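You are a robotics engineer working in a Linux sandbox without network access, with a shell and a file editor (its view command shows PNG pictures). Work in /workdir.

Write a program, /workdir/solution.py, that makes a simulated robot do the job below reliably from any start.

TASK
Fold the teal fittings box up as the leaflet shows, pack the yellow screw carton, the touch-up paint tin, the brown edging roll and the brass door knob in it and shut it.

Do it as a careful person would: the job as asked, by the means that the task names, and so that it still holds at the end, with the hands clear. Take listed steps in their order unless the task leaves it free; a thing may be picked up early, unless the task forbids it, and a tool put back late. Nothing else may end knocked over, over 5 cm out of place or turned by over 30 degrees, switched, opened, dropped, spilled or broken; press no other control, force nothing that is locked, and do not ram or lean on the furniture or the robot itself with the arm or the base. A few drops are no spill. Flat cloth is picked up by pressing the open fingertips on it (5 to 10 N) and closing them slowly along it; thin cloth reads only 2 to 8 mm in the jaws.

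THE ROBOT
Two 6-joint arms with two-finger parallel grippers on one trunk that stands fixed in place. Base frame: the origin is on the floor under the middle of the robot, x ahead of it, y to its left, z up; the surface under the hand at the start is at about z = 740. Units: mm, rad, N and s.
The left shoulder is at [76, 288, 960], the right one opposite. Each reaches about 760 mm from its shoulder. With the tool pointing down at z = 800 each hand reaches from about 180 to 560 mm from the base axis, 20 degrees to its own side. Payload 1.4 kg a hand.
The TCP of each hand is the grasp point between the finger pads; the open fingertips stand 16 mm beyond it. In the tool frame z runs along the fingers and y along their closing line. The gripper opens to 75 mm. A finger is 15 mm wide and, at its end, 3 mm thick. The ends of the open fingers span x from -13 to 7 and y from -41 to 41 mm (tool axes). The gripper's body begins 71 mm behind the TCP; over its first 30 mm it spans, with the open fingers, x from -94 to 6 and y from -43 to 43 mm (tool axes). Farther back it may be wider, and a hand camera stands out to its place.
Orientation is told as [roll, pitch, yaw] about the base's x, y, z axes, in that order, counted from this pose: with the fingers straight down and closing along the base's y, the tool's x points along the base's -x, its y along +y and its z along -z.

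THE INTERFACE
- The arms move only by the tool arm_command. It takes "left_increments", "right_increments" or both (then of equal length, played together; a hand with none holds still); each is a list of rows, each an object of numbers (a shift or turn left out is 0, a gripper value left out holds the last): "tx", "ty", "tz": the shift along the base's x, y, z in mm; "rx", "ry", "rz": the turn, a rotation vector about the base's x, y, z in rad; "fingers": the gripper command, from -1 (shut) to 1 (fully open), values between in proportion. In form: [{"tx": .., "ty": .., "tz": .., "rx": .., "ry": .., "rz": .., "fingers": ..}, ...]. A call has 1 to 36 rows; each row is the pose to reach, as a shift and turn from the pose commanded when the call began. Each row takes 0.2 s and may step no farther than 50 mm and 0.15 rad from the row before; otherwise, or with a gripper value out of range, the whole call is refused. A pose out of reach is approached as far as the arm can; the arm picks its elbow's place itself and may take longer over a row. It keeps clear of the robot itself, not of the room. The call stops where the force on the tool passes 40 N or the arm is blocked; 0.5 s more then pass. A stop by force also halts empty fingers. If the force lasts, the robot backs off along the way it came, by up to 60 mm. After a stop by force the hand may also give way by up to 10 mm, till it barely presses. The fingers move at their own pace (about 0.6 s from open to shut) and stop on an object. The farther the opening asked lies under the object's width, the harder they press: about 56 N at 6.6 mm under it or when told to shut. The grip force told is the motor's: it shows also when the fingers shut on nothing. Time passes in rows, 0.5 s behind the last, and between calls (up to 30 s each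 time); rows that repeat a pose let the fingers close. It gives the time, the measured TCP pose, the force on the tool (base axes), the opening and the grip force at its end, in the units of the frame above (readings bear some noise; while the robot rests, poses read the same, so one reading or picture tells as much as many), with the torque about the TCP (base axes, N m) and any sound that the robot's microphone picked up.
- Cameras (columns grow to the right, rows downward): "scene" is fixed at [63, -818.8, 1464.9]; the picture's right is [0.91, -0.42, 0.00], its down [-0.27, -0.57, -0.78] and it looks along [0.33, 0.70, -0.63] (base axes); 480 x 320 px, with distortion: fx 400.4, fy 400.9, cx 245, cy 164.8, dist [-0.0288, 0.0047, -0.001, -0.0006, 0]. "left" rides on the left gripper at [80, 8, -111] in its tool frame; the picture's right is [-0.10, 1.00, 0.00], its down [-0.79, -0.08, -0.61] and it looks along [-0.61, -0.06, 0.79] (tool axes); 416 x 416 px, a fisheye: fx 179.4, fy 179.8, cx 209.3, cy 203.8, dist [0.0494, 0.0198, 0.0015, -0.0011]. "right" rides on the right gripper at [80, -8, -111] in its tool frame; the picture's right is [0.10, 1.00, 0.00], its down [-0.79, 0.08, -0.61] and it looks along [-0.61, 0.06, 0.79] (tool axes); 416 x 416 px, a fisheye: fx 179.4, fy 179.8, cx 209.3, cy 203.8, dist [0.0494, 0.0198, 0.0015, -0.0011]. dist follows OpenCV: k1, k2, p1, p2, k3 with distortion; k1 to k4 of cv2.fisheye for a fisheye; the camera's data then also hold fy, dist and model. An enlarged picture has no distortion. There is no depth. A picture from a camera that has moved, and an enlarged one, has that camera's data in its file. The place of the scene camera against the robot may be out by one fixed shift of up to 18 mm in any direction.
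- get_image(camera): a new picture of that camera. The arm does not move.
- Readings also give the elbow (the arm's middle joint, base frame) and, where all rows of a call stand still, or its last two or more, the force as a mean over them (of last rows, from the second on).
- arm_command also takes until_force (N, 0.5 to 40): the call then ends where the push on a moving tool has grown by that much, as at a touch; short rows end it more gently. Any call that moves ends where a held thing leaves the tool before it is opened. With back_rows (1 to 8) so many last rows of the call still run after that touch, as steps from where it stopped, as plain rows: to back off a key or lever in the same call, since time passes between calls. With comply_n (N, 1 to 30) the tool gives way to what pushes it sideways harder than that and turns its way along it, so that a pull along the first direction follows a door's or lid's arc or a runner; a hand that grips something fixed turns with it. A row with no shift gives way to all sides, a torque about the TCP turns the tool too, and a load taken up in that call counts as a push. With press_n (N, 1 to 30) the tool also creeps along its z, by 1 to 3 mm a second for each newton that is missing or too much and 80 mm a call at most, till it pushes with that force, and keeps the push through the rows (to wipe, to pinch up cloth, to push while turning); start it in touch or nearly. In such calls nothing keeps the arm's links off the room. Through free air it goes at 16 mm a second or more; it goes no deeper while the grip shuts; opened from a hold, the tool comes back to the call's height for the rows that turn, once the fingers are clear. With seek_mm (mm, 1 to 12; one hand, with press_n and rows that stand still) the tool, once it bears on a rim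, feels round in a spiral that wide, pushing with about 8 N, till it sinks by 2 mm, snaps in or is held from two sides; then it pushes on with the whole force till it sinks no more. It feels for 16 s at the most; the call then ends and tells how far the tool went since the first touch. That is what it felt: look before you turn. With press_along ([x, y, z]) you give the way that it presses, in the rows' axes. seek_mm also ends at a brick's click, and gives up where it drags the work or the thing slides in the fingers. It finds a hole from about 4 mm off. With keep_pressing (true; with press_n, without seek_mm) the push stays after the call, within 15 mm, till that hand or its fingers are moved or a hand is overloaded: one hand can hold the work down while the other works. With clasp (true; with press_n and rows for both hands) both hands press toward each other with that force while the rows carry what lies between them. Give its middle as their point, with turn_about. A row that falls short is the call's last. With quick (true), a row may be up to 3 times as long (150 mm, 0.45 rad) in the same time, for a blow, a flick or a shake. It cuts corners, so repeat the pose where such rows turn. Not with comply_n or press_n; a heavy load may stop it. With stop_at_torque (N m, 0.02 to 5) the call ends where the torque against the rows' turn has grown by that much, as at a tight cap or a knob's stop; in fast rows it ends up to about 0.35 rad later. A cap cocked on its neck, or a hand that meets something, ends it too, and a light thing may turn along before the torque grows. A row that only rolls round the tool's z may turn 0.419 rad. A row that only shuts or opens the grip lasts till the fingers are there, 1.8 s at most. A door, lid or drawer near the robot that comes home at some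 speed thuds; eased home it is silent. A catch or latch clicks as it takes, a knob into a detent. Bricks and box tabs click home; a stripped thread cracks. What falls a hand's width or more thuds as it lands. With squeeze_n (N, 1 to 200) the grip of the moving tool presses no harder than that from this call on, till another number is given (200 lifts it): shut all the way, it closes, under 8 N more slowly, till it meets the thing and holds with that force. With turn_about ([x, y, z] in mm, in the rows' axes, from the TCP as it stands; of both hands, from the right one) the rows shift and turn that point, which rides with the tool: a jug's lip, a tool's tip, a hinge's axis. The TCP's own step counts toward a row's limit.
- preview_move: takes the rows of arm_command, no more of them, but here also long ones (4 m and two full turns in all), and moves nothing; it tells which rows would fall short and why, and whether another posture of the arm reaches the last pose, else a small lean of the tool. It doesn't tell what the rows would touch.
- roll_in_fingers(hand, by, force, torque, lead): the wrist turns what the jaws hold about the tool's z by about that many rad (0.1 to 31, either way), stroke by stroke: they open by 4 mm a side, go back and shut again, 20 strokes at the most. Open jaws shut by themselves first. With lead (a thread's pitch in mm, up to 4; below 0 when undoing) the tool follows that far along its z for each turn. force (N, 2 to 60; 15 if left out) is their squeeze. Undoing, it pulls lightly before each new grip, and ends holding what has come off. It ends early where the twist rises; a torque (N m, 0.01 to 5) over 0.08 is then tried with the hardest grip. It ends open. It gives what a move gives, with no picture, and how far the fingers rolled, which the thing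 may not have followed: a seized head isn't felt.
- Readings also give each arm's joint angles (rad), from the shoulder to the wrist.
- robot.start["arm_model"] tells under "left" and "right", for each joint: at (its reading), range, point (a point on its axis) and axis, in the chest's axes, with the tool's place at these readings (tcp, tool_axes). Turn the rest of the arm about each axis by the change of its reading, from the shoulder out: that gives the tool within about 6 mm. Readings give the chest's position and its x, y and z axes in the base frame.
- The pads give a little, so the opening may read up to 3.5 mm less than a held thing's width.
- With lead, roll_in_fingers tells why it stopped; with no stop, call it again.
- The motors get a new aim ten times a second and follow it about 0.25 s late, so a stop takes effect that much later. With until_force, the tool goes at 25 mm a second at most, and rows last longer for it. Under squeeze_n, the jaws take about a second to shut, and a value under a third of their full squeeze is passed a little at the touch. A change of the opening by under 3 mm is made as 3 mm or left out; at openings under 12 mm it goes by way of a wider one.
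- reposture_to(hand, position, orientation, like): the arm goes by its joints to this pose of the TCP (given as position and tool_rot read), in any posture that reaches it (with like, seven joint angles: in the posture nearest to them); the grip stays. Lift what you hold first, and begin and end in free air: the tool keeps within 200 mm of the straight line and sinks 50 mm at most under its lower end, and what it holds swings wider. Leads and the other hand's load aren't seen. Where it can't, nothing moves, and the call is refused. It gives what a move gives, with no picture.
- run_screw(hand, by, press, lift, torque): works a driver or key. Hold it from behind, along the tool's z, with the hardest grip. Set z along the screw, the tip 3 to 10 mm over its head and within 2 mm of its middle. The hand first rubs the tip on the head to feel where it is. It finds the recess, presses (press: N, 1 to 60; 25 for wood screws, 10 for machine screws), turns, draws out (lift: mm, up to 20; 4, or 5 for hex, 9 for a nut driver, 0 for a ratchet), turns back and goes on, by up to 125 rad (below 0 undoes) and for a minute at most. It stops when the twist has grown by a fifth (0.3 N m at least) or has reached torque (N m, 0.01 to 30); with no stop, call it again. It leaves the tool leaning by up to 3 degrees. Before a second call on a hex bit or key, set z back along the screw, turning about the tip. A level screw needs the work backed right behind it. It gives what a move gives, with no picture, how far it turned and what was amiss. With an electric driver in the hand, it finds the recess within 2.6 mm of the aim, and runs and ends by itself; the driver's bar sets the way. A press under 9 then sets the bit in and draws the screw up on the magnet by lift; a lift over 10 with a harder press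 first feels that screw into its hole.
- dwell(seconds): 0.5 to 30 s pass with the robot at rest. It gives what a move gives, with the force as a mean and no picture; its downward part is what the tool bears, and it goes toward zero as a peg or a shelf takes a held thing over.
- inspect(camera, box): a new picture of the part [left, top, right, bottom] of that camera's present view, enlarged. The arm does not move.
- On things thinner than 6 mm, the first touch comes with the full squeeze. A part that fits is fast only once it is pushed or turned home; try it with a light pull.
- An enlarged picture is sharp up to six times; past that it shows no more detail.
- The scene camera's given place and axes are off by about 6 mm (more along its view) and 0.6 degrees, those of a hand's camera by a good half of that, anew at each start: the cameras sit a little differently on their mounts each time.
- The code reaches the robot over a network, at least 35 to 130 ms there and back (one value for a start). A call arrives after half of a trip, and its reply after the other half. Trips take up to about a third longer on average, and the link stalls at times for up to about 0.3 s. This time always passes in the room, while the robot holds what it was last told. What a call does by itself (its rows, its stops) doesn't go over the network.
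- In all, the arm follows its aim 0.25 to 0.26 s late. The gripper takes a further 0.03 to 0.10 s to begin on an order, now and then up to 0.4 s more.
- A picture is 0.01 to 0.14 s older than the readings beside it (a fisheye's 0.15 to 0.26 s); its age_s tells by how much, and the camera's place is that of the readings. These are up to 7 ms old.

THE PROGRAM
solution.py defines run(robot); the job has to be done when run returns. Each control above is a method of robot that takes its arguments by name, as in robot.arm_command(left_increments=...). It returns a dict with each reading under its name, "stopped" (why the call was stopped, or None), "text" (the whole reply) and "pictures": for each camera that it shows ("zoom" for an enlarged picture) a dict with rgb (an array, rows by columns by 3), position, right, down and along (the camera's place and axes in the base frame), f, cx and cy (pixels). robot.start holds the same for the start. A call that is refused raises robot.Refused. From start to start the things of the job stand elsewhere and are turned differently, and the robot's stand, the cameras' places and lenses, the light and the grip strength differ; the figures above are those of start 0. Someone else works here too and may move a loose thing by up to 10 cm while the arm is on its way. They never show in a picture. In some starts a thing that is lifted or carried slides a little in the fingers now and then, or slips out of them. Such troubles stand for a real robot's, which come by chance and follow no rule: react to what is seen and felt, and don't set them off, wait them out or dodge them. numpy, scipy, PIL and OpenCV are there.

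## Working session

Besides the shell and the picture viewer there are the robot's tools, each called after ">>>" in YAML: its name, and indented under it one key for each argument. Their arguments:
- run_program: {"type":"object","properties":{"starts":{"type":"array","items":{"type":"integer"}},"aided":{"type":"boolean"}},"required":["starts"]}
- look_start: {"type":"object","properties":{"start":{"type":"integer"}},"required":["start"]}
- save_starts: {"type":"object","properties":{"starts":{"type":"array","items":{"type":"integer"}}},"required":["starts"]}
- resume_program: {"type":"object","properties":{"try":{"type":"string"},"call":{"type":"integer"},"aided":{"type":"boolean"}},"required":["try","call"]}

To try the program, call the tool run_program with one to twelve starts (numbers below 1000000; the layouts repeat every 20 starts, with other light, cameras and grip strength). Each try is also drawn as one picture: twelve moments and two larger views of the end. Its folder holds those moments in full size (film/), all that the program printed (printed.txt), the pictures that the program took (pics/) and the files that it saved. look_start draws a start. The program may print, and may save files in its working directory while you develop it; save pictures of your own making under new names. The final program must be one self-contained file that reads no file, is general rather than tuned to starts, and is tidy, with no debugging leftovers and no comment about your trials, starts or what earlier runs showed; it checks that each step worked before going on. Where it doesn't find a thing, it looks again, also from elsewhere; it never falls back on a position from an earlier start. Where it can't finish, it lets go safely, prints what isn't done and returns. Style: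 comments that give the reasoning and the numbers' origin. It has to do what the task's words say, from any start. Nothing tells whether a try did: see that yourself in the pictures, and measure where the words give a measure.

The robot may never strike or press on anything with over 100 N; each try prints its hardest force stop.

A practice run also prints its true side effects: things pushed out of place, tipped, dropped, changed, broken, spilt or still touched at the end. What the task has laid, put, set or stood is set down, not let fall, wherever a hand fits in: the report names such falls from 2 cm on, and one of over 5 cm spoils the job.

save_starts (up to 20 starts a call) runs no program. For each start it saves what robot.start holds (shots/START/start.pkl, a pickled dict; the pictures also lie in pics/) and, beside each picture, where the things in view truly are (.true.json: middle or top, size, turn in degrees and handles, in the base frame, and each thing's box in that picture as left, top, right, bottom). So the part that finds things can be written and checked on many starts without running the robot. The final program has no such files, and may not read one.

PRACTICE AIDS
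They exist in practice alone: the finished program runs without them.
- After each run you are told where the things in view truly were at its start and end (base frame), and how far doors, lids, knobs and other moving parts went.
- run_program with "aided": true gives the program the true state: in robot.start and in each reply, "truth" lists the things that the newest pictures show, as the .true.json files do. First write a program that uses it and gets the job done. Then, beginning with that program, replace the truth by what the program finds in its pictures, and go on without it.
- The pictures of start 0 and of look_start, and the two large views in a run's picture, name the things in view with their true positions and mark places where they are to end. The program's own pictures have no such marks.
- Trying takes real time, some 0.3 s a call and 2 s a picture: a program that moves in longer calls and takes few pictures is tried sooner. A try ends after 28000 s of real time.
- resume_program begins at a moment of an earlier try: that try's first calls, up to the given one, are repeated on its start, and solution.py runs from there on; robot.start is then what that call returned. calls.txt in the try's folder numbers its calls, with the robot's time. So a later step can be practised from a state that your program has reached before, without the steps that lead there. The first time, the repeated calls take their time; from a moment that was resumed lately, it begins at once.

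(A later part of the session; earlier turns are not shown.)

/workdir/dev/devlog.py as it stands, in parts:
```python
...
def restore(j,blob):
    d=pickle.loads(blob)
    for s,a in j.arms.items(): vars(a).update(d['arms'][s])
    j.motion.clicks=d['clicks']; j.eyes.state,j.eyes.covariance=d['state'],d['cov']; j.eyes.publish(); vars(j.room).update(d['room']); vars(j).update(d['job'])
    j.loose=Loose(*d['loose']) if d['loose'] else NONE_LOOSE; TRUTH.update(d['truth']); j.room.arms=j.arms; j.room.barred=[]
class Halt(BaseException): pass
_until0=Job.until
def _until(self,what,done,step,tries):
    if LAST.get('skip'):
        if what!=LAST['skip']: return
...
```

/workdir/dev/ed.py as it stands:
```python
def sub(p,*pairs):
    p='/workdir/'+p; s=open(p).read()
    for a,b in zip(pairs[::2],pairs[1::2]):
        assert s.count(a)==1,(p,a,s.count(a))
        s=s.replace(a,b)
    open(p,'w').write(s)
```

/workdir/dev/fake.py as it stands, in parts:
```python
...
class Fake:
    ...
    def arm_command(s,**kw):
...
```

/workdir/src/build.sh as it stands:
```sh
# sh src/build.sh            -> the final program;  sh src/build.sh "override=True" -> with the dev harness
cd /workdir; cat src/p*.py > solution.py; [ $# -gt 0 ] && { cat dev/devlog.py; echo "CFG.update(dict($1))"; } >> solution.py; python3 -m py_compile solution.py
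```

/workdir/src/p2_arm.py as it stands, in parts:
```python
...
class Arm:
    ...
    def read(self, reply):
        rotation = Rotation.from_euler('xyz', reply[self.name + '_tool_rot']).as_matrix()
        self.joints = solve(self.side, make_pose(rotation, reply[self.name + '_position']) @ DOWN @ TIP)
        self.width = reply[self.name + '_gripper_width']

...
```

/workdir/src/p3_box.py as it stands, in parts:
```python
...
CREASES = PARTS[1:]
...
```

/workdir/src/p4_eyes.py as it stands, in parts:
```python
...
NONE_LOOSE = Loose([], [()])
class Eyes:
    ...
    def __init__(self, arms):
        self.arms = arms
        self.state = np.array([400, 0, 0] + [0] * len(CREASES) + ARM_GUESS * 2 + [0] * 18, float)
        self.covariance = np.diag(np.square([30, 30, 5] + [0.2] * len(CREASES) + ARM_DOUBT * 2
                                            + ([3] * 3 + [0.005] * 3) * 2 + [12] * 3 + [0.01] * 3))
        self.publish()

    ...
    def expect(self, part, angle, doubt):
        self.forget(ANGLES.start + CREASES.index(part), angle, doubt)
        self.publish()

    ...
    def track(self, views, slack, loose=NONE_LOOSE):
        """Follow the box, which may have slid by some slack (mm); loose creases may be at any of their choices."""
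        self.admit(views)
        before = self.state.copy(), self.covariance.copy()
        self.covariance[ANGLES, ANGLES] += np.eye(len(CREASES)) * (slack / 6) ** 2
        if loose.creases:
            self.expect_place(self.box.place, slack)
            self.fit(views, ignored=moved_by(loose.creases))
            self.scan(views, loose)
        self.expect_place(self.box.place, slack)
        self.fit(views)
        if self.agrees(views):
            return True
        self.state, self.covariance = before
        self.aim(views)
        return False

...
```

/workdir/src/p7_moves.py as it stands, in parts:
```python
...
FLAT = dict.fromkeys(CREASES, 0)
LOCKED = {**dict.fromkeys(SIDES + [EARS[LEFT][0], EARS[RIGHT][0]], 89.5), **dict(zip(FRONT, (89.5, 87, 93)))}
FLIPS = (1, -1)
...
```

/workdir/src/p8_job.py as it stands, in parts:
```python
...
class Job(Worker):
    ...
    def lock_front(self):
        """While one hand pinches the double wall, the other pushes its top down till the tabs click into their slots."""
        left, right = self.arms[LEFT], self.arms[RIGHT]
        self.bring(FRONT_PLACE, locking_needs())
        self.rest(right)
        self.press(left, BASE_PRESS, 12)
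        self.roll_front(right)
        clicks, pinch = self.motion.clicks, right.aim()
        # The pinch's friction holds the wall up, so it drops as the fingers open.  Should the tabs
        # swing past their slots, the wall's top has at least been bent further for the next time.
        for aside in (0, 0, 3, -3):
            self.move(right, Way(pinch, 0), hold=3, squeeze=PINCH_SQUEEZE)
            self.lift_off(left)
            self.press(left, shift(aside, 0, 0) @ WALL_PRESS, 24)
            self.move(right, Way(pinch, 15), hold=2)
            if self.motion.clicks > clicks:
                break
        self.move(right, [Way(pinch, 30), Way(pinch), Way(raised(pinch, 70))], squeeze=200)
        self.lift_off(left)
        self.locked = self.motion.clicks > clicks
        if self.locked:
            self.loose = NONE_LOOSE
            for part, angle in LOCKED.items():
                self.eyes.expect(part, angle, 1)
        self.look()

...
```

```bash
cd /workdir && cat > /tmp/e.py <<'E'
exec(open('dev/ed.py').read())
sub('src/p4_eyes.py',"np.eye(len(CREASES)) * (slack / 6) ** 2","np.diag([(slack / 6) ** 2 * (part not in self.rigid) for part in CREASES])",
"        self.arms = arms\n        self.state","        self.arms = arms\n        self.rigid = []                     # creases that can't move any more\n        self.state")
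sub('src/p8_job.py','''            self.loose = NONE_LOOSE
            for part, angle in LOCKED.items():
                self.eyes.expect(part, angle, 1)
''','''            self.loose, self.eyes.rigid = NONE_LOOSE, list(LOCKED)
            for part, angle in LOCKED.items():
                self.eyes.expect(part, angle, 0.3)
''')
sub('src/p7_moves.py',"(89.5, 87, 93)","(89.5, 85, 94.5)")
sub('dev/devlog.py',"j.room.barred=[]\n","j.room.barred=[]\n    if j.locked:\n        j.eyes.rigid=list(LOCKED)\n        for p,a in LOCKED.items(): j.eyes.expect(p,a,0.3)\n")
E
python3 /tmp/e.py && sh src/build.sh "override=False,resume=('050',802),troubles=2,verbose=True"
```

```text
(no output)
```

>>> resume_program:
  try: "050_start0"
  call: 802
  aided: true

```text
start 0: the program ran to its end; ended at 1629 s after 60 calls; force stops 0; side effects: spares front is still touched; picture: runs/052_start0/film.png
truly, at the start (base frame, mm): teal fittings box middle [331.0, -7.0, 741.0], turned -71.0 degrees; yellow screw carton middle [284.0, 270.0, 752.0], turned -108.0 degrees; teal fittings box inside top [332.0, -6.0, 743.0], turned -71.0 degrees; touch-up paint tin middle [196.0, 156.0, 755.0], turned -155.0 degrees; brown edging roll middle [515.0, -183.0, 751.0], turned -89.0 degrees; brass door knob middle [278.0, -347.0, 753.0], turned 77.0 degrees; teal fittings box left side middle [292.0, 108.0, 741.0], turned to 0.0 degrees (shut 90.0, open 0.0); teal fittings box left back ear middle [387.0, 140.0, 741.0], turned to 0.0 degrees (shut 90.0, open 0.0); teal fittings box back wall middle [426.0, 26.0, 741.0], turned to -0.0 degrees (shut 90.0, open 0.0); teal fittings box left front ear middle [195.0, 75.0, 741.0], turned to -0.0 degrees (shut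 90.0, open 0.0); teal fittings box right front ear middle [272.0, -153.0, 741.0], turned to -0.0 degrees (shut 90.0, open 0.0); teal fittings box front wall middle [235.0, -39.0, 741.0], turned to -0.0 degrees (shut 90.0, open 0.0); teal fittings box right side middle [369.0, -121.0, 741.0], turned to 0.0 degrees (shut 90.0, open 0.0); teal fittings box wall top middle [209.0, -47.0, 741.0], turned to -0.0 degrees (shut 90.0, open 0.0); teal fittings box left lid wing middle [484.0, 162.0, 741.0], turned to 0.0 degrees (shut 90.0, open 0.0); teal fittings box lid middle [517.0, 56.0, 741.0], turned to 0.0 degrees (shut 90.0, open 0.0)
truly, at the end (base frame, mm): teal fittings box middle [364.0, -21.0, 741.0], turned -34.0 degrees; yellow screw carton middle [350.0, 29.0, 755.0], turned 146.0 degrees; teal fittings box inside top [365.0, -19.0, 743.0], turned -34.0 degrees; touch-up paint tin middle [318.0, -20.0, 758.0], turned -171.0 degrees; brown edging roll middle [422.0, -16.0, 754.0], turned -46.0 degrees; brass door knob middle [383.0, -67.0, 756.0], turned 74.0 degrees; teal fittings box wall top middle [323.0, -81.0, 790.0], turned to 82.5 degrees (shut 90.0, open 0.0); teal fittings box front wall middle [321.0, -84.0, 766.0], turned to 89.5 degrees (shut 90.0, open 0.0); teal fittings box inner wall middle [325.0, -78.0, 767.0], turned to 96.6 degrees (shut 90.0, open 0.0); teal fittings box lid middle [415.0, 53.0, 849.0], turned to 51.4 degrees (shut 90.0, open 0.0); teal fittings box left side middle [284.0, 34.0, 766.0], turned to 89.4 degrees (shut 90.0, open 0.0); teal fittings box right side middle [444.0, -75.0, 766.0], turned to 89.4 degrees (shut 90.0, open 0.0); teal fittings box lid flap middle [395.0, 24.0, 915.0], turned to 86.7 degrees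 (shut 90.0, open 0.0); teal fittings box back wall middle [416.0, 55.0, 761.0], turned to 51.9 degrees (shut 90.0, open 0.0); teal fittings box left lid wing middle [327.0, 91.0, 848.0], turned to 84.8 degrees (shut 90.0, open 0.0); teal fittings box right lid wing middle [481.0, -14.0, 848.0], turned to 87.2 degrees (shut 90.0, open 0.0)
truly, parts that move: teal fittings box left side turns from 90 (shut) to 0 (open) degrees: 0 at the start, 0 to 89.5 on the way, 89.4 at the end; teal fittings box left back ear turns from 90 (shut) to 0 (open) degrees: 0 at the start, 0 to 92.9 on the way, 92.9 at the end; teal fittings box back wall turns from 90 (shut) to 0 (open) degrees: -0 at the start, -0 to 90.5 on the way, 51.9 at the end; teal fittings box left front ear turns from 90 (shut) to 0 (open) degrees: -0 at the start, -0 to 89.6 on the way, 89.6 at the end; teal fittings box right front ear turns from 90 (shut) to 0 (open) degrees: -0 at the start, -0 to -0 on the way, -0 at the end; teal fittings box front wall turns from 90 (shut) to 0 (open) degrees: -0 at the start, -0 to 89.5 on the way, 89.5 at the end; teal fittings box right side turns from 90 (shut) to 0 (open) degrees: 0 at the start, 0 to 91.2 on the way, 89.4 at the end; teal fittings box wall top turns from 90 (shut) to 0 (open) degrees: -0 at the start, -0 to 84.3 on the way, 82.5 at the end
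809 TROUBLE shutting the lid a wing is caught on the side
shutting the lid: a wing is caught on the side
862 TROUBLE shutting the lid a wing is caught on the side
halted
calls 862 real 191 sim 1628.7 {'arm_c': '43,162', 'get_i': '15,19', 'inspe': '2,2'} truth fw89.5 wt82.5 iw96.6 bw51.9 lid51.4 flap86.7 ls89.4 lfe89.6 lbe92.9 lw84.8 rs89.4 rfe89.6 rbe87.0 rw87.2
```

```bash
cd /workdir; cut -c1-190 runs/052_start0/full.txt | grep -v "travel<travel" | head -70
```

```text
802 -- shutting the lid None
804 see glance<hover<shut OK 187,1 at 384,-10,44 by -0,2,-1 err 10,4,0
805 shut<stepped r -81,-8,35 lag -3,1,-2 F -4,0,1 w0.0 
807 see glance<hover<shut OK 151,2 at 383,-8,46 by -1,2,1 err 9,6,2
808 shut<stepped l 1,40,96 lag 18,-6,12 F 4,0,6 w0.0 bw90.5 lid41.0
809 shut<stepped l 176,32,147 lag -1,1,-1 F -5,5,-1 w0.0 bw43.2 lid17.7
809 TROUBLE shutting the lid a wing is caught on the side
810 release_all<recover l 185,47,176 lag -1,0,-1 F -3,3,-2 w19.9 lid17.4
811 release_all<recover r -84,-7,67 lag 1,2,2 F 0,-0,-4 w19.9 lid16.7
822 see find_box<recover OK 845,7 at 382,-11,48 by -1,-3,3 err 9,2,0 bw 40/41.1 lid 17/16.7
822 -- shutting the lid 1541.3
824 see glance<hover<take_hold OK 127,2 at 383,-12,48 by 1,-1,-0 err 10,1,0
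825 take_hold<hold_side<shut l 0,98,27 lag -1,3,-2 F -0,1,2 w40.5 
826 grip_card<take_hold<hold_side l 0,98,27 lag -1,2,-3 F -1,-0,3 w2.1 
827 let_go<travel<rest l -16,101,85 lag -0,0,1 F 2,5,-2 w75.0 
830 see glance<hover<take_hold OK 153,0 at 381,-11,48 by -2,1,0 err 9,1,0
831 take_hold<hold_side<shut r -0,-98,27 lag -2,1,-2 F -3,1,2 w40.0 
832 grip_card<take_hold<hold_side r 0,-98,27 lag -1,1,-2 F -2,1,2 w2.1 
833 let_go<travel<hover r -15,-101,85 lag -3,3,-3 F 0,-0,-3 w74.8 
835 see glance<hover<shut OK 167,1 at 383,-11,48 by 2,1,-0 err 10,2,1
836 shut<stepped r -81,-10,35 lag -3,2,-2 F -4,0,1 w0.0 
838 see glance<hover<shut OK 250,0 at 381,-8,48 by -1,3,0 err 8,5,1
839 shut<stepped l 1,40,96 lag 1,-3,1 F 1,-4,3 w0.0 bw90.5 lid59.3
840 shut<stepped r -110,-50,85 lag 0,1,2 F 1,-0,-5 w0.0 bw90.5 lid59.3
841 see glance<shut<stepped OK 162,0 at 382,-10,48 by 0,-2,0 err 8,2,1
842 shut<stepped l -6,40,83 lag 3,-1,1 F 1,-0,4 w0.0 bw90.5 lid68.5
842 shut<stepped r -92,-50,76 lag -1,2,-1 F -3,-0,4 w0.0 bw90.5 lid68.5
843 settle<shut<stepped l -6,40,83 lag 2,-1,-1 F 1,6,2 w0.0 bw90.5 lid69.9
844 settle<shut<stepped r -91,-48,76 lag -2,-1,-0 F -2,1,-3 w0.0 bw90.5 lid69.9
845 settle<shut<stepped r -92,-50,76 lag 1,1,0 F -2,1,2 w0.0 bw90.5 lid70.0
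846 shut<stepped r -59,-50,76 lag -6,-1,-5 F -6,-2,1 w0.0 lid70.1
847 shut<stepped l -12,40,65 lag 2,-1,1 F 1,1,2 w0.0 lid81.1
847 shut<stepped r -63,-50,62 lag -4,-1,-3 F 2,1,1 w0.0 lid81.1
848 shut<stepped r -110,-50,110 lag 2,0,5 F 1,2,-4 w0.0 bw90.5 lid81.2
849 shut<stepped l -14,40,51 lag 2,-0,-2 F 2,-1,10 w0.0 bw90.5 lid92.2
850 lift_off<shut<stepped l -12,40,119 lag -2,2,-2 F 0,4,-3 w0.0 bw82.8 lid64.4
855 see look<shut<stepped OK 536,1 at 382,-11,49 by -0,-1,0 err 9,2,1 bw 49/51.6 lid 54/51.1
855 -- shutting the lid 1607.3
857 see glance<hover<shut OK 172,0 at 382,-10,48 by 0,1,-1 err 9,3,0
858 shut<stepped r -81,-10,35 lag -3,1,-4 F -2,0,3 w0.0 
860 see glance<hover<shut OK 153,0 at 380,-9,49 by -1,1,0 err 7,4,1
861 shut<stepped l 1,40,96 lag 37,-7,17 F 7,-0,12 w0.0 bw63.2 lid61.2
862 shut<stepped l 196,32,118 lag -1,1,-1 F -5,5,0 w0.0 bw51.9 lid51.4
862 TROUBLE shutting the lid a wing is caught on the side
```

View /workdir/runs/052_start0/film.png

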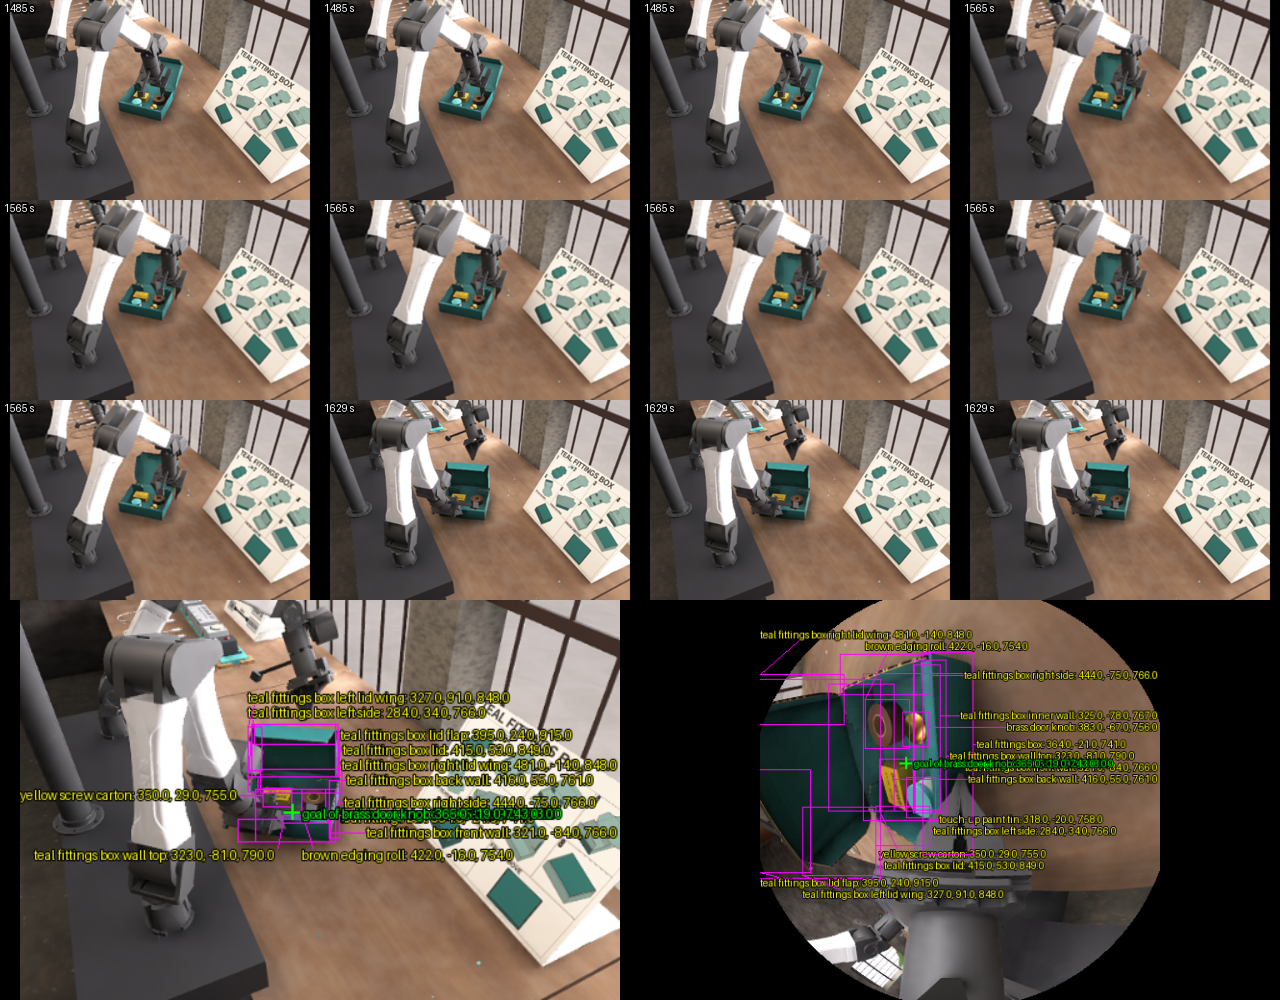

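```bash
cd /workdir && ls runs/038*; cut -c1-260 runs/038*/printed.txt | tail -40; echo; cut -c1-260 runs/037*/printed.txt | tail -30; tail -25 runs/038*/calls.txt | cut -c1-200
```

```text
calls.txt
film
film.png
log.pkl
n0.pkl
pics
printed.txt
solution.py
373 21 l -7,40,83 e -0,1,-1 F -0,-0,-0 w0 lid72 llw87 lf86 rlw87 bw90
374 flap in r -59,-50,76 e -7,2,-6 F 1,0,-0 w0 lid72 lf99 llw87 rlw87
377 9 l -13,40,65 e 0,1,2 F -1,-0,-1 w0 lid82 lf96 llw88 rlw87
377  r -63,-50,62 e -6,4,-6 F -1,-1,3 w0 lid82 lf96 llw88 rlw87
379 off l -13,40,65 e -0,1,1 F -1,-0,-1 w0 lid82 llw87 lf96 bw90 rlw87
380 pressed l -14,40,51 e 0,1,-1 F -0,0,-6 w0 lid92 llw88 lf88 bw90 rlw88
382 eased l -14,40,63 e 0,3,-5 F -0,0,1 w0 lid92 llw88 lf88 bw90 rlw88
384 free l -14,40,141 e -1,2,-3 F -0,0,1 w0 lid92 llw88 lf88 bw90 rlw88
386 later l -14,40,141 e -2,1,-0 F -0,-0,0 w0 lid92 llw88 lf88 bw90 rlw88

360 holder r -69,-50,54 e -7,3,-6 F -3,-1,-2 w5 rbe86 bw6 lbe83 llw85 lf86
363 behind l 273,28,25 e -0,1,1 F -0,0,0 w0 lf86 lid8 llw85 rlw86 rbe86
364 60 l 182,31,141 e 7,-1,1 F -1,1,1 w0 lf86 lid30 llw85 rlw86 rbe86
365 90 l 96,34,172 e 5,-1,2 F -1,1,1 w0 lf86 lid40 llw85 rlw86 rbe86 lbe86
366 120 l 29,40,143 e 4,1,2 F -1,0,0 w0 lf86 lid42 llw85 rlw86 lbe89
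367 150 l 2,40,96 e -1,1,6 F -0,0,-0 w0 lid57 llw87 lf86 rlw87 lbe90
([325.0, -96.0, 741.0], -45.0, 0)
370 160 l -5,40,82 e -1,0,6 F -0,-1,-2 w0 lid67 lf86 llw87 rlw87 lbe90 bw90 rbe90
371 167 l -9,40,71 e 3,0,16 F -2,-4,-8 w0 lid68 lf85 llw87 rlw87 lbe90 bw90 rbe90
([325.0, -96.0, 741.0], -45.0, 0)
373 173 l -11,40,62 e 4,0,24 F -3,-6,-13 w0 lid68 lf85 llw87 rlw87 lbe90 bw90 rbe90
375 holder off l -11,40,62 e 0,-0,9 F -1,-1,-3 w0 lid79 llw87 lf22 lbe90 bw90 rlw87 rbe90
376 pressed l -12,40,51 e -0,0,5 F -0,-0,-7 w0 lid88 llw88 lf8 lbe90 bw90 rlw88 rbe90
379 eased l -13,41,63 e 0,-0,2 F -0,1,0 w0 lid84 llw88 lf22 lbe90 bw90 rlw88 rbe90
381 free l -12,40,121 e 2,3,1 F -0,0,0 w0 lf22 lid63 llw87 lbe89 bw82 rlw87 rbe89
362 786.4 s arm_command
363 787.3 s arm_command
364 791.3 s arm_command
365 794.6 s arm_command
366 796.7 s arm_command
367 798.7 s arm_command
368 798.9 s get_image
369 800.7 s arm_command
370 801.6 s arm_command
371 802.4 s arm_command
372 803.3 s arm_command
373 804.1 s arm_command
374 806.0 s arm_command
375 806.1 s get_image
376 806.3 s inspect
377 808.4 s arm_command
378 810.0 s arm_command
379 813.5 s arm_command
380 815.1 s arm_command
381 816.8 s arm_command
382 817.0 s get_image
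383 819.2 s arm_command
384 819.4 s get_image
385 840.0 s dwell
386 840.1 s get_image
```

```bash
cd /workdir && tail -45 runs/038*/solution.py | cut -c1-220; python3 - <<'E'
import json,glob
t=json.load(open(glob.glob('/workdir/shots/0/pics/*scene*.true.json')[0]))
t=t if isinstance(t,list) else t.get('things',t)
for x in t:
    if any(k in x['name'] for k in ('lid','inside','inner')) or x['name']=='teal fittings box': print(json.dumps(x)[:700])
E
```

```text
def pack(g,h,name,u,v,e2,wd,z=9):
    t=thing(g,name); b=g.b; p=A([*t['centre'][:2],740+z]); to=b.p(u,v,z+3.5); foot=A([60,SY[h],0])
    if 'carton' in name: e=Rz(rad(t['yaw']))@[0,1.,0]
    else: e=np.cross(UP,unit((p-foot)*[1,1,0]))
    R=grip(h,p,e,20); R2=grip(h,to,b.d(*e2),20)
    g.move({h:travel(g,h,Way(p+UP*35,R,75),815)},step=35,rstep=0.12); g.settle(h,1.5)
    g.move({h:[Way(p,R)]},step=12); g.move({h:Way(p,R,0)},hold=5,squeeze_n=25); sh(g,h,name)
    g.move({h:travel(g,h,Way(to+UP*55,R2),815)},step=25,rstep=0.12); g.settle(h,1.5); sh(g,h,'over')
    g.move({h:[Way(to,R2),Way(to,R2)]},step=10); sh(g,h,'down')
    g.move({h:[Way(to,R2,wd+9),Way(to,R2),Way(to,R2),Way(to+UP*70,R2)]},step=12,squeeze_n=200)
    t=thing(g,name); print(name,g.b.inv(A(t['centre'])),boxpose(g.last))
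def shut_lid(g,bw0,lid0,v=40):
    b=g.b; R=lean(b,0-90,35,0); R=max([lean(b,psi,35,0) for psi in(-90,90)],key=lambda R:ease(g,'right',[Way(b.p(-73,-50,52),R)]))
    y=R[:,1]*np.sign(R[:,1][2]); p=b.p(-73.2,-50,51.1)+y*5.5; h='right'
    g.move({h:travel(g,h,Way(p+UP*40,R,5),830)+[Way(p+UP*10,R)]},step=30,rstep=0.12); g.settle(h,1)
    g.move({h:[Way(p,R),Way(p,R,None,-UP*8)]},step=8); sh(g,h,'holder'); h='left'
    def at(th,out=0):
        bw=min(88,bw0+(th-bw0-lid0)*0.85); Rl,t=frame(b,'lid',dict(bw=bw,lid=th-bw))
        rho=np.interp(th,[15,95,170],[35,5,8]); Rt=lean(b,-90,-rho,np.interp(th,[15,95],[-38,-15])); y=Rt[:,1]*np.sign(Rt[:,1]@b.d(1,0,0))
        if th<=90: tip=t+Rl@[269,v,0]+Rt[:,2]*20+y*4.5
        else: tip=t+Rl@[np.interp(th,[90,150],[248,215]),v,0]+y*3*abs(np.sin(rad(th)))
        return Way(tip+b.d(out,0,0),Rt,0)
    t0=bw0+lid0; s=at(t0,15)
    g.move({h:travel(g,h,s,830)},step=25,rstep=0.12); g.settle(h,1.5); sh(g,h,'behind')
    for t1 in(60,90,120,150,160,167,173):
        g.move({h:[at(t) for t in np.linspace(t0,t1,int((t1-t0)/6)+2)]},step=15); sh(g,h,t1); t0=t1
        if t1 in(150,167): print(boxpose(g.last)); snap(g,b.p(0,0,50),200)
    g.move({'right':[Way(p,R),Way(p-R[:,2]*50,R)]},step=15); stow(g,'right'); sh(g,h,'holder off')
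    e=at(180); g.move({h:[e,Way(e.p,e.R,None,-UP*6)]},step=5); sh(g,h,'pressed'); snap(g,b.p(0,0,50),200)
    g.move({h:[e,Way(e.p+UP*12,e.R)]},step=5); look(g); sh(g,h,'eased')
    g.move({h:[Way(e.p+UP*70,e.R)]},step=10); look(g); sh(g,h,'free'); snap(g,b.p(0,0,50),200)
def run(robot):
    try:
        g=begin(robot,'037_start10',367); g.quiet='ls rs lfe rfe fw wt iw lbe rbe'.split(); b=g.b; h='left'
        Rt=lean(b,-90,-8,-15)
        def at(eps): Rl,t=frame(b,'lid',dict(bw=90,lid=90-eps)); return Way(t+Rl@[215,40,0],Rt,0)
        R=g.aim('right')[1]; f=lambda u,z:Way(b.p(u,-50,z),R,0)
        g.move({'right':[Way(g.tip('right')[0],R),f(-95,60),f(-92,76)],h:at(21)},step=12); g.settle('right',1); g.settle(h,1); sh(g,h,21)
        g.move({'right':f(-59,76)},step=6); sh(g,'right','flap in'); snap(g,b.p(0,0,50),200)
        g.move({'right':f(-63,62),h:at(9)},step=3); sh(g,h,9); sh(g,'right')
        g.move({'right':[f(-90,70),f(-110,110)]},step=15); away(g,'right'); sh(g,h,'off')
        e=at(0); g.move({h:[e,Way(e.p,e.R,None,-UP*6)]},step=5); sh(g,h,'pressed')
        g.move({h:[e,Way(e.p+UP*12,e.R)]},step=5); look(g); sh(g,h,'eased')
        g.move({h:[Way(e.p+UP*90,e.R)]},step=10); look(g); sh(g,h,'free'); g.call('dwell',seconds=20); look(g,'left'); sh(g,h,'later')
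    finally: save()
{"name": "teal fittings box", "centre": [331.0, -7.0, 741.0], "size": [193.0, 153.0, 3.0], "yaw": -71.0, "tilt": 0, "foot_top_z": [740.0, 743.0], "box": [161, 145, 248, 202]}
{"name": "teal fittings box inside", "top": [332.0, -6.0, 743.0], "size": [166.0, 116.0], "yaw": -71.0}
{"name": "teal fittings box left lid wing", "centre": [484.0, 162.0, 741.0], "handles": [[490.0, 178.0, 741.0]], "moves": "turns", "axis": [0.95, 0.32, 0.0], "pivot": [487.0, 143.0, 741.0], "now": 0.0, "shut_open": [90.0, 0.0], "box": [217, 119, 248, 138]}
{"name": "teal fittings box lid", "centre": [517.0, 56.0, 741.0], "moves": "turns", "axis": [0.32, -0.95, 0.0], "pivot": [449.0, 33.0, 741.0], "now": 0.0, "shut_open": [90.0, 0.0], "box": [217, 121, 292, 166]}
```

```bash
cd /workdir && python3 - <<'E'
import pickle,glob
L=pickle.load(open(glob.glob('runs/038*/log.pkl')[0],'rb'))
print(type(L),len(L),type(L[0]), [type(x) for x in L[-1]] if isinstance(L[-1],(list,tuple)) else list(L[-1])[:9])
for e in L:
    r=[x for x in (e if isinstance(e,(list,tuple)) else [e]) if isinstance(x,dict) and 'text' in x]
    if not r: continue
    r=r[0]; odd=[l for l in r['text'].split('\n') if l and not l.startswith(('stops so far','t:','left_','right_','chest','left joints','right joints'))]
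    print(r.get('t'),[o[:50] for o in odd],' '.join(''.join(w[0] for w in t['name'][18:].split())+str(t['now']) for t in r.get('truth',[]) if 'now' in t))
E
tail -50 runs/052_start0/calls.txt | head -32 | tr '\n' ';'
```

```text
<class 'list'> 20 <class 'tuple'> [<class 'str'>, <class 'dict'>, <class 'dict'>, <class 'bytes'>]
798.7 [] l57.4 wt86.1 llw86.8 fw89.4 iw93.0 lf85.9 rlw86.8 rs89.0 ls89.0 lbe90.0
None ['taken'] l57.4 wt86.1 llw86.8 fw89.4 iw93.0 lf85.9 rlw86.8 rs89.0 ls89.0 lbe90.0
800.7 [] l67.3 llw87.1 lf85.9 wt86.1 fw89.4 ls89.0 iw93.0 lbe90.0 rlw87.1 bw90.5
801.6 [] l67.3 llw87.1 lf85.9 wt86.1 fw89.4 iw93.0 ls89.0 lbe90.0 rlw87.1 bw90.5
802.4 [] l72.3 llw87.2 lf85.9 wt86.1 ls89.0 fw89.4 iw93.0 lbe90.0 rlw87.2 bw90.5
803.3 [] l72.3 llw87.2 lf85.9 wt86.1 ls89.0 fw89.4 iw93.0 lbe90.0 rlw87.2 bw90.5
804.1 [] l71.7 llw87.2 lf85.9 wt86.1 ls89.0 fw89.4 iw93.0 lbe90.0 rlw87.2 bw90.5
806.0 [] l72.1 lf98.6 llw87.2 wt86.1 iw93.0 fw89.4 ls89.0 rlw87.2 rs89.0 lbe89.6
None ['taken'] l72.1 lf98.6 llw87.2 wt86.1 iw93.0 fw89.4 ls89.0 rlw87.2 rs89.0 lbe89.6
None ['2.39 times; it has an f, cx and cy of its own'] l72.1 lf98.6 llw87.2 wt86.1 iw93.0 fw89.4 ls89.0 rlw87.2 rs89.0 lbe89.6
808.4 [] l82.0 wt86.1 lf95.6 llw87.5 iw93.0 fw89.4 ls89.0 rlw87.4 lbe89.7 rs89.0
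810.0 [] l82.0 llw87.4 ls89.0 lf95.6 wt86.1 iw93.0 fw89.4 lbe89.8 bw90.3 rlw87.4
813.5 [] l82.2 llw87.4 ls89.0 lf95.6 wt86.1 iw93.0 fw89.4 lbe89.8 bw90.4 rlw87.4
815.1 [] l92.2 llw87.8 ls89.4 wt86.1 lf88.2 iw93.0 fw89.4 lbe90.0 bw90.5 rlw87.8
816.8 [] l91.9 llw87.8 ls89.5 wt86.1 lf88.3 iw93.0 fw89.4 lbe89.6 bw89.8 rlw87.8
None ['taken'] l91.9 llw87.8 ls89.5 wt86.1 lf88.3 iw93.0 fw89.4 lbe89.6 bw89.8 rlw87.8
819.2 [] l91.9 wt86.1 llw87.8 ls89.5 lf88.3 iw93.0 fw89.4 lbe89.6 bw89.8 rlw87.8
None ['taken'] l91.9 wt86.1 llw87.8 ls89.5 lf88.3 iw93.0 fw89.4 lbe89.6 bw89.8 rlw87.8
840.0 [] l91.9 wt86.1 llw87.8 ls89.5 lf88.3 iw93.0 fw89.4 lbe89.6 bw89.8 rlw87.8
None ['taken'] l91.9 wt86.1 llw87.8 ls89.5 lf88.3 iw93.0 fw89.4 lbe89.6 bw89.8 rlw87.8
813 1523.0 s arm_command;814 1523.2 s inspect;815 1523.3 s get_image;816 1527.6 s arm_command;817 1527.7 s get_image;818 1532.1 s arm_command;819 1532.2 s get_image;820 1536.8 s arm_command;821 1536.9 s get_image;822 1541.3 s arm_command;823 1546.4 s arm_command;824 1546.6 s get_image;825 1547.9 s arm_command;826 1549.7 s arm_command;827 1551.8 s arm_command;828 1556.1 s arm_command;829 1559.7 s arm_command;830 1559.9 s get_image;831 1561.2 s arm_command;832 1562.8 s arm_command;833 1564.7 s arm_command;834 1569.3 s arm_command;835 1569.5 s get_image;836 1571.2 s arm_command;837 1575.3 s arm_command;838 1575.4 s get_image;839 1581.4 s arm_command;840 1583.4 s arm_command;841 1583.6 s get_image;842 1584.7 s arm_command;843 1585.6 s arm_command;844 1586.4 s arm_command;
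```

```bash
cd /workdir && sed -n '845,856p' runs/052_start0/calls.txt | tr '\n' ';'; cat > solution.py <<'E'
def run(robot):
    def show(tag,r):
        odd=[l for l in r['text'].split('\n') if l and not l.startswith(('stops so far','t:','left_','right_','chest','left joints','right joints','taken'))]
        T={''.join(w[0] for w in t['name'][18:].split()):t['now'] for t in r.get('truth',[]) if 'now' in t}
        print(tag,'z%.1f'%r['left_position'][2] if 'left_position' in r else '',' '.join(f'{k}{T[k]}' for k in('l','bw','lf','llw','rlw','lbe','rbe','ls','rs','wt') if k in T),[o[:40] for o in odd] or '')
        return T
    show('start',robot.start)
    show('pic',robot.get_image(camera='left'))
    for hold in (0,25):
        if hold: show('held',robot.dwell(seconds=hold))
        up=0
        for dz in (16,5,4,3,3,3,3,4,5,6):
            T=show('up',robot.arm_command(left_increments=[{'tz':dz/2},{'tz':dz}])); up+=dz
            if T.get('l',0)+T.get('bw',90)<166: break
        else:
            print('stays'); 
            return
        show('down',robot.arm_command(left_increments=[{'tz':-up*k/8} for k in range(1,9)]))
E
```

```text
845 1587.2 s arm_command;846 1589.3 s arm_command;847 1591.4 s arm_command;848 1593.0 s arm_command;849 1594.7 s arm_command;850 1596.5 s arm_command;851 1602.8 s arm_command;852 1607.3 s arm_command;853 1607.4 s get_image;854 1607.5 s get_image;855 1607.7 s inspect;856 1614.9 s arm_command;
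```

>>> resume_program:
  try: "052_start0"
  call: 849
  aided: true

```text
start 0: the program ran to its end; ended at 1605 s after 11 calls; force stops 0; side effects: none; picture: runs/053_start0/film.png
truly, at the start (base frame, mm): teal fittings box middle [331.0, -7.0, 741.0], turned -71.0 degrees; yellow screw carton middle [284.0, 270.0, 752.0], turned -108.0 degrees; teal fittings box inside top [332.0, -6.0, 743.0], turned -71.0 degrees; touch-up paint tin middle [196.0, 156.0, 755.0], turned -155.0 degrees; brown edging roll middle [515.0, -183.0, 751.0], turned -89.0 degrees; brass door knob middle [278.0, -347.0, 753.0], turned 77.0 degrees; teal fittings box left side middle [292.0, 108.0, 741.0], turned to 0.0 degrees (shut 90.0, open 0.0); teal fittings box left back ear middle [387.0, 140.0, 741.0], turned to 0.0 degrees (shut 90.0, open 0.0); teal fittings box back wall middle [426.0, 26.0, 741.0], turned to -0.0 degrees (shut 90.0, open 0.0); teal fittings box left front ear middle [195.0, 75.0, 741.0], turned to -0.0 degrees (shut 90.0, open 0.0); teal fittings box right front ear middle [272.0, -153.0, 741.0], turned to -0.0 degrees (shut 90.0, open 0.0); teal fittings box front wall middle [235.0, -39.0, 741.0], turned to -0.0 degrees (shut 90.0, open 0.0); teal fittings box right side middle [369.0, -121.0, 741.0], turned to 0.0 degrees (shut 90.0, open 0.0); teal fittings box wall top middle [209.0, -47.0, 741.0], turned to -0.0 degrees (shut 90.0, open 0.0); teal fittings box left lid wing middle [484.0, 162.0, 741.0], turned to 0.0 degrees (shut 90.0, open 0.0); teal fittings box lid middle [517.0, 56.0, 741.0], turned to 0.0 degrees (shut 90.0, open 0.0)
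truly, at the end (base frame, mm): teal fittings box left lid wing middle [306.0, 53.0, 768.0], turned to 87.8 degrees (shut 90.0, open 0.0); teal fittings box left side middle [301.0, 53.0, 766.0], turned to 89.5 degrees (shut 90.0, open 0.0); teal fittings box lid middle [376.0, -8.0, 786.0], turned to 92.5 degrees (shut 90.0, open 0.0); teal fittings box wall top middle [323.0, -66.0, 790.0], turned to 83.0 degrees (shut 90.0, open 0.0); teal fittings box left back ear middle [371.0, 89.0, 766.0], turned to 89.6 degrees (shut 90.0, open 0.0); teal fittings box inner wall middle [326.0, -63.0, 767.0], turned to 96.1 degrees (shut 90.0, open 0.0); teal fittings box front wall middle [321.0, -69.0, 766.0], turned to 89.4 degrees (shut 90.0, open 0.0); teal fittings box back wall middle [425.0, 45.0, 766.0], turned to 90.0 degrees (shut 90.0, open 0.0); teal fittings box right lid wing middle [443.0, -72.0, 768.0], turned to 87.8 degrees (shut 90.0, open 0.0); teal fittings box right side middle [444.0, -77.0, 766.0], turned to 89.5 degrees (shut 90.0, open 0.0); fittings box leaflet middle [682.0, -353.0, 873.0], turned -91.0 degrees
truly, parts that move: teal fittings box left side turns from 90 (shut) to 0 (open) degrees: 0 at the start, 0 to 89.5 on the way, 89.5 at the end; teal fittings box left back ear turns from 90 (shut) to 0 (open) degrees: 0 at the start, 0 to 90.1 on the way, 89.6 at the end; teal fittings box back wall turns from 90 (shut) to 0 (open) degrees: -0 at the start, -0 to 90.5 on the way, 90 at the end; teal fittings box left front ear turns from 90 (shut) to 0 (open) degrees: -0 at the start, -0 to -0 on the way, -0 at the end; teal fittings box right front ear turns from 90 (shut) to 0 (open) degrees: -0 at the start, -0 to -0 on the way, -0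 at the end; teal fittings box front wall turns from 90 (shut) to 0 (open) degrees: -0 at the start, -0 to 89.5 on the way, 89.4 at the end; teal fittings box right side turns from 90 (shut) to 0 (open) degrees: 0 at the start, 0 to 91.2 on the way, 89.5 at the end; teal fittings box wall top turns from 90 (shut) to 0 (open) degrees: -0 at the start, -0 to 84.3 on the way, 83 at the end
start z805.2 l92.2 bw90.5 lf88.2 llw87.8 rlw87.8 lbe90.0 ls89.4 wt83.0 
pic  l92.2 bw90.5 lf88.2 llw87.8 rlw87.8 lbe90.0 ls89.4 wt83.0 
up z806.2 l92.2 bw90.5 lf88.2 llw87.8 rlw87.8 lbe90.0 ls89.5 wt83.0 
up z806.5 l92.2 bw90.5 lf88.1 llw87.8 rlw87.8 lbe90.0 ls89.5 wt83.0 
up z806.5 l92.4 bw90.0 lf87.8 llw87.8 rlw87.8 lbe89.6 ls89.5 wt83.0 
up z806.7 l92.5 bw90.0 lf87.7 llw87.8 rlw87.8 lbe89.6 ls89.5 wt83.0 
up z807.6 l92.5 bw90.0 lf87.7 llw87.8 rlw87.8 lbe89.6 ls89.5 wt83.0 
up z808.8 l92.5 bw90.0 lf87.7 llw87.8 rlw87.8 lbe89.6 ls89.5 wt83.0 
up z811.0 l92.5 bw90.0 lf87.7 llw87.8 rlw87.8 lbe89.6 ls89.5 wt83.0 
up z815.5 l92.5 bw90.0 lf87.7 llw87.8 rlw87.8 lbe89.6 ls89.5 wt83.0 
up z819.9 l92.5 bw90.0 lf87.7 llw87.8 rlw87.8 lbe89.6 ls89.5 wt83.0 
up z825.6 l92.5 bw90.0 lf87.7 llw87.8 rlw87.8 lbe89.6 ls89.5 wt83.0 
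stays
```

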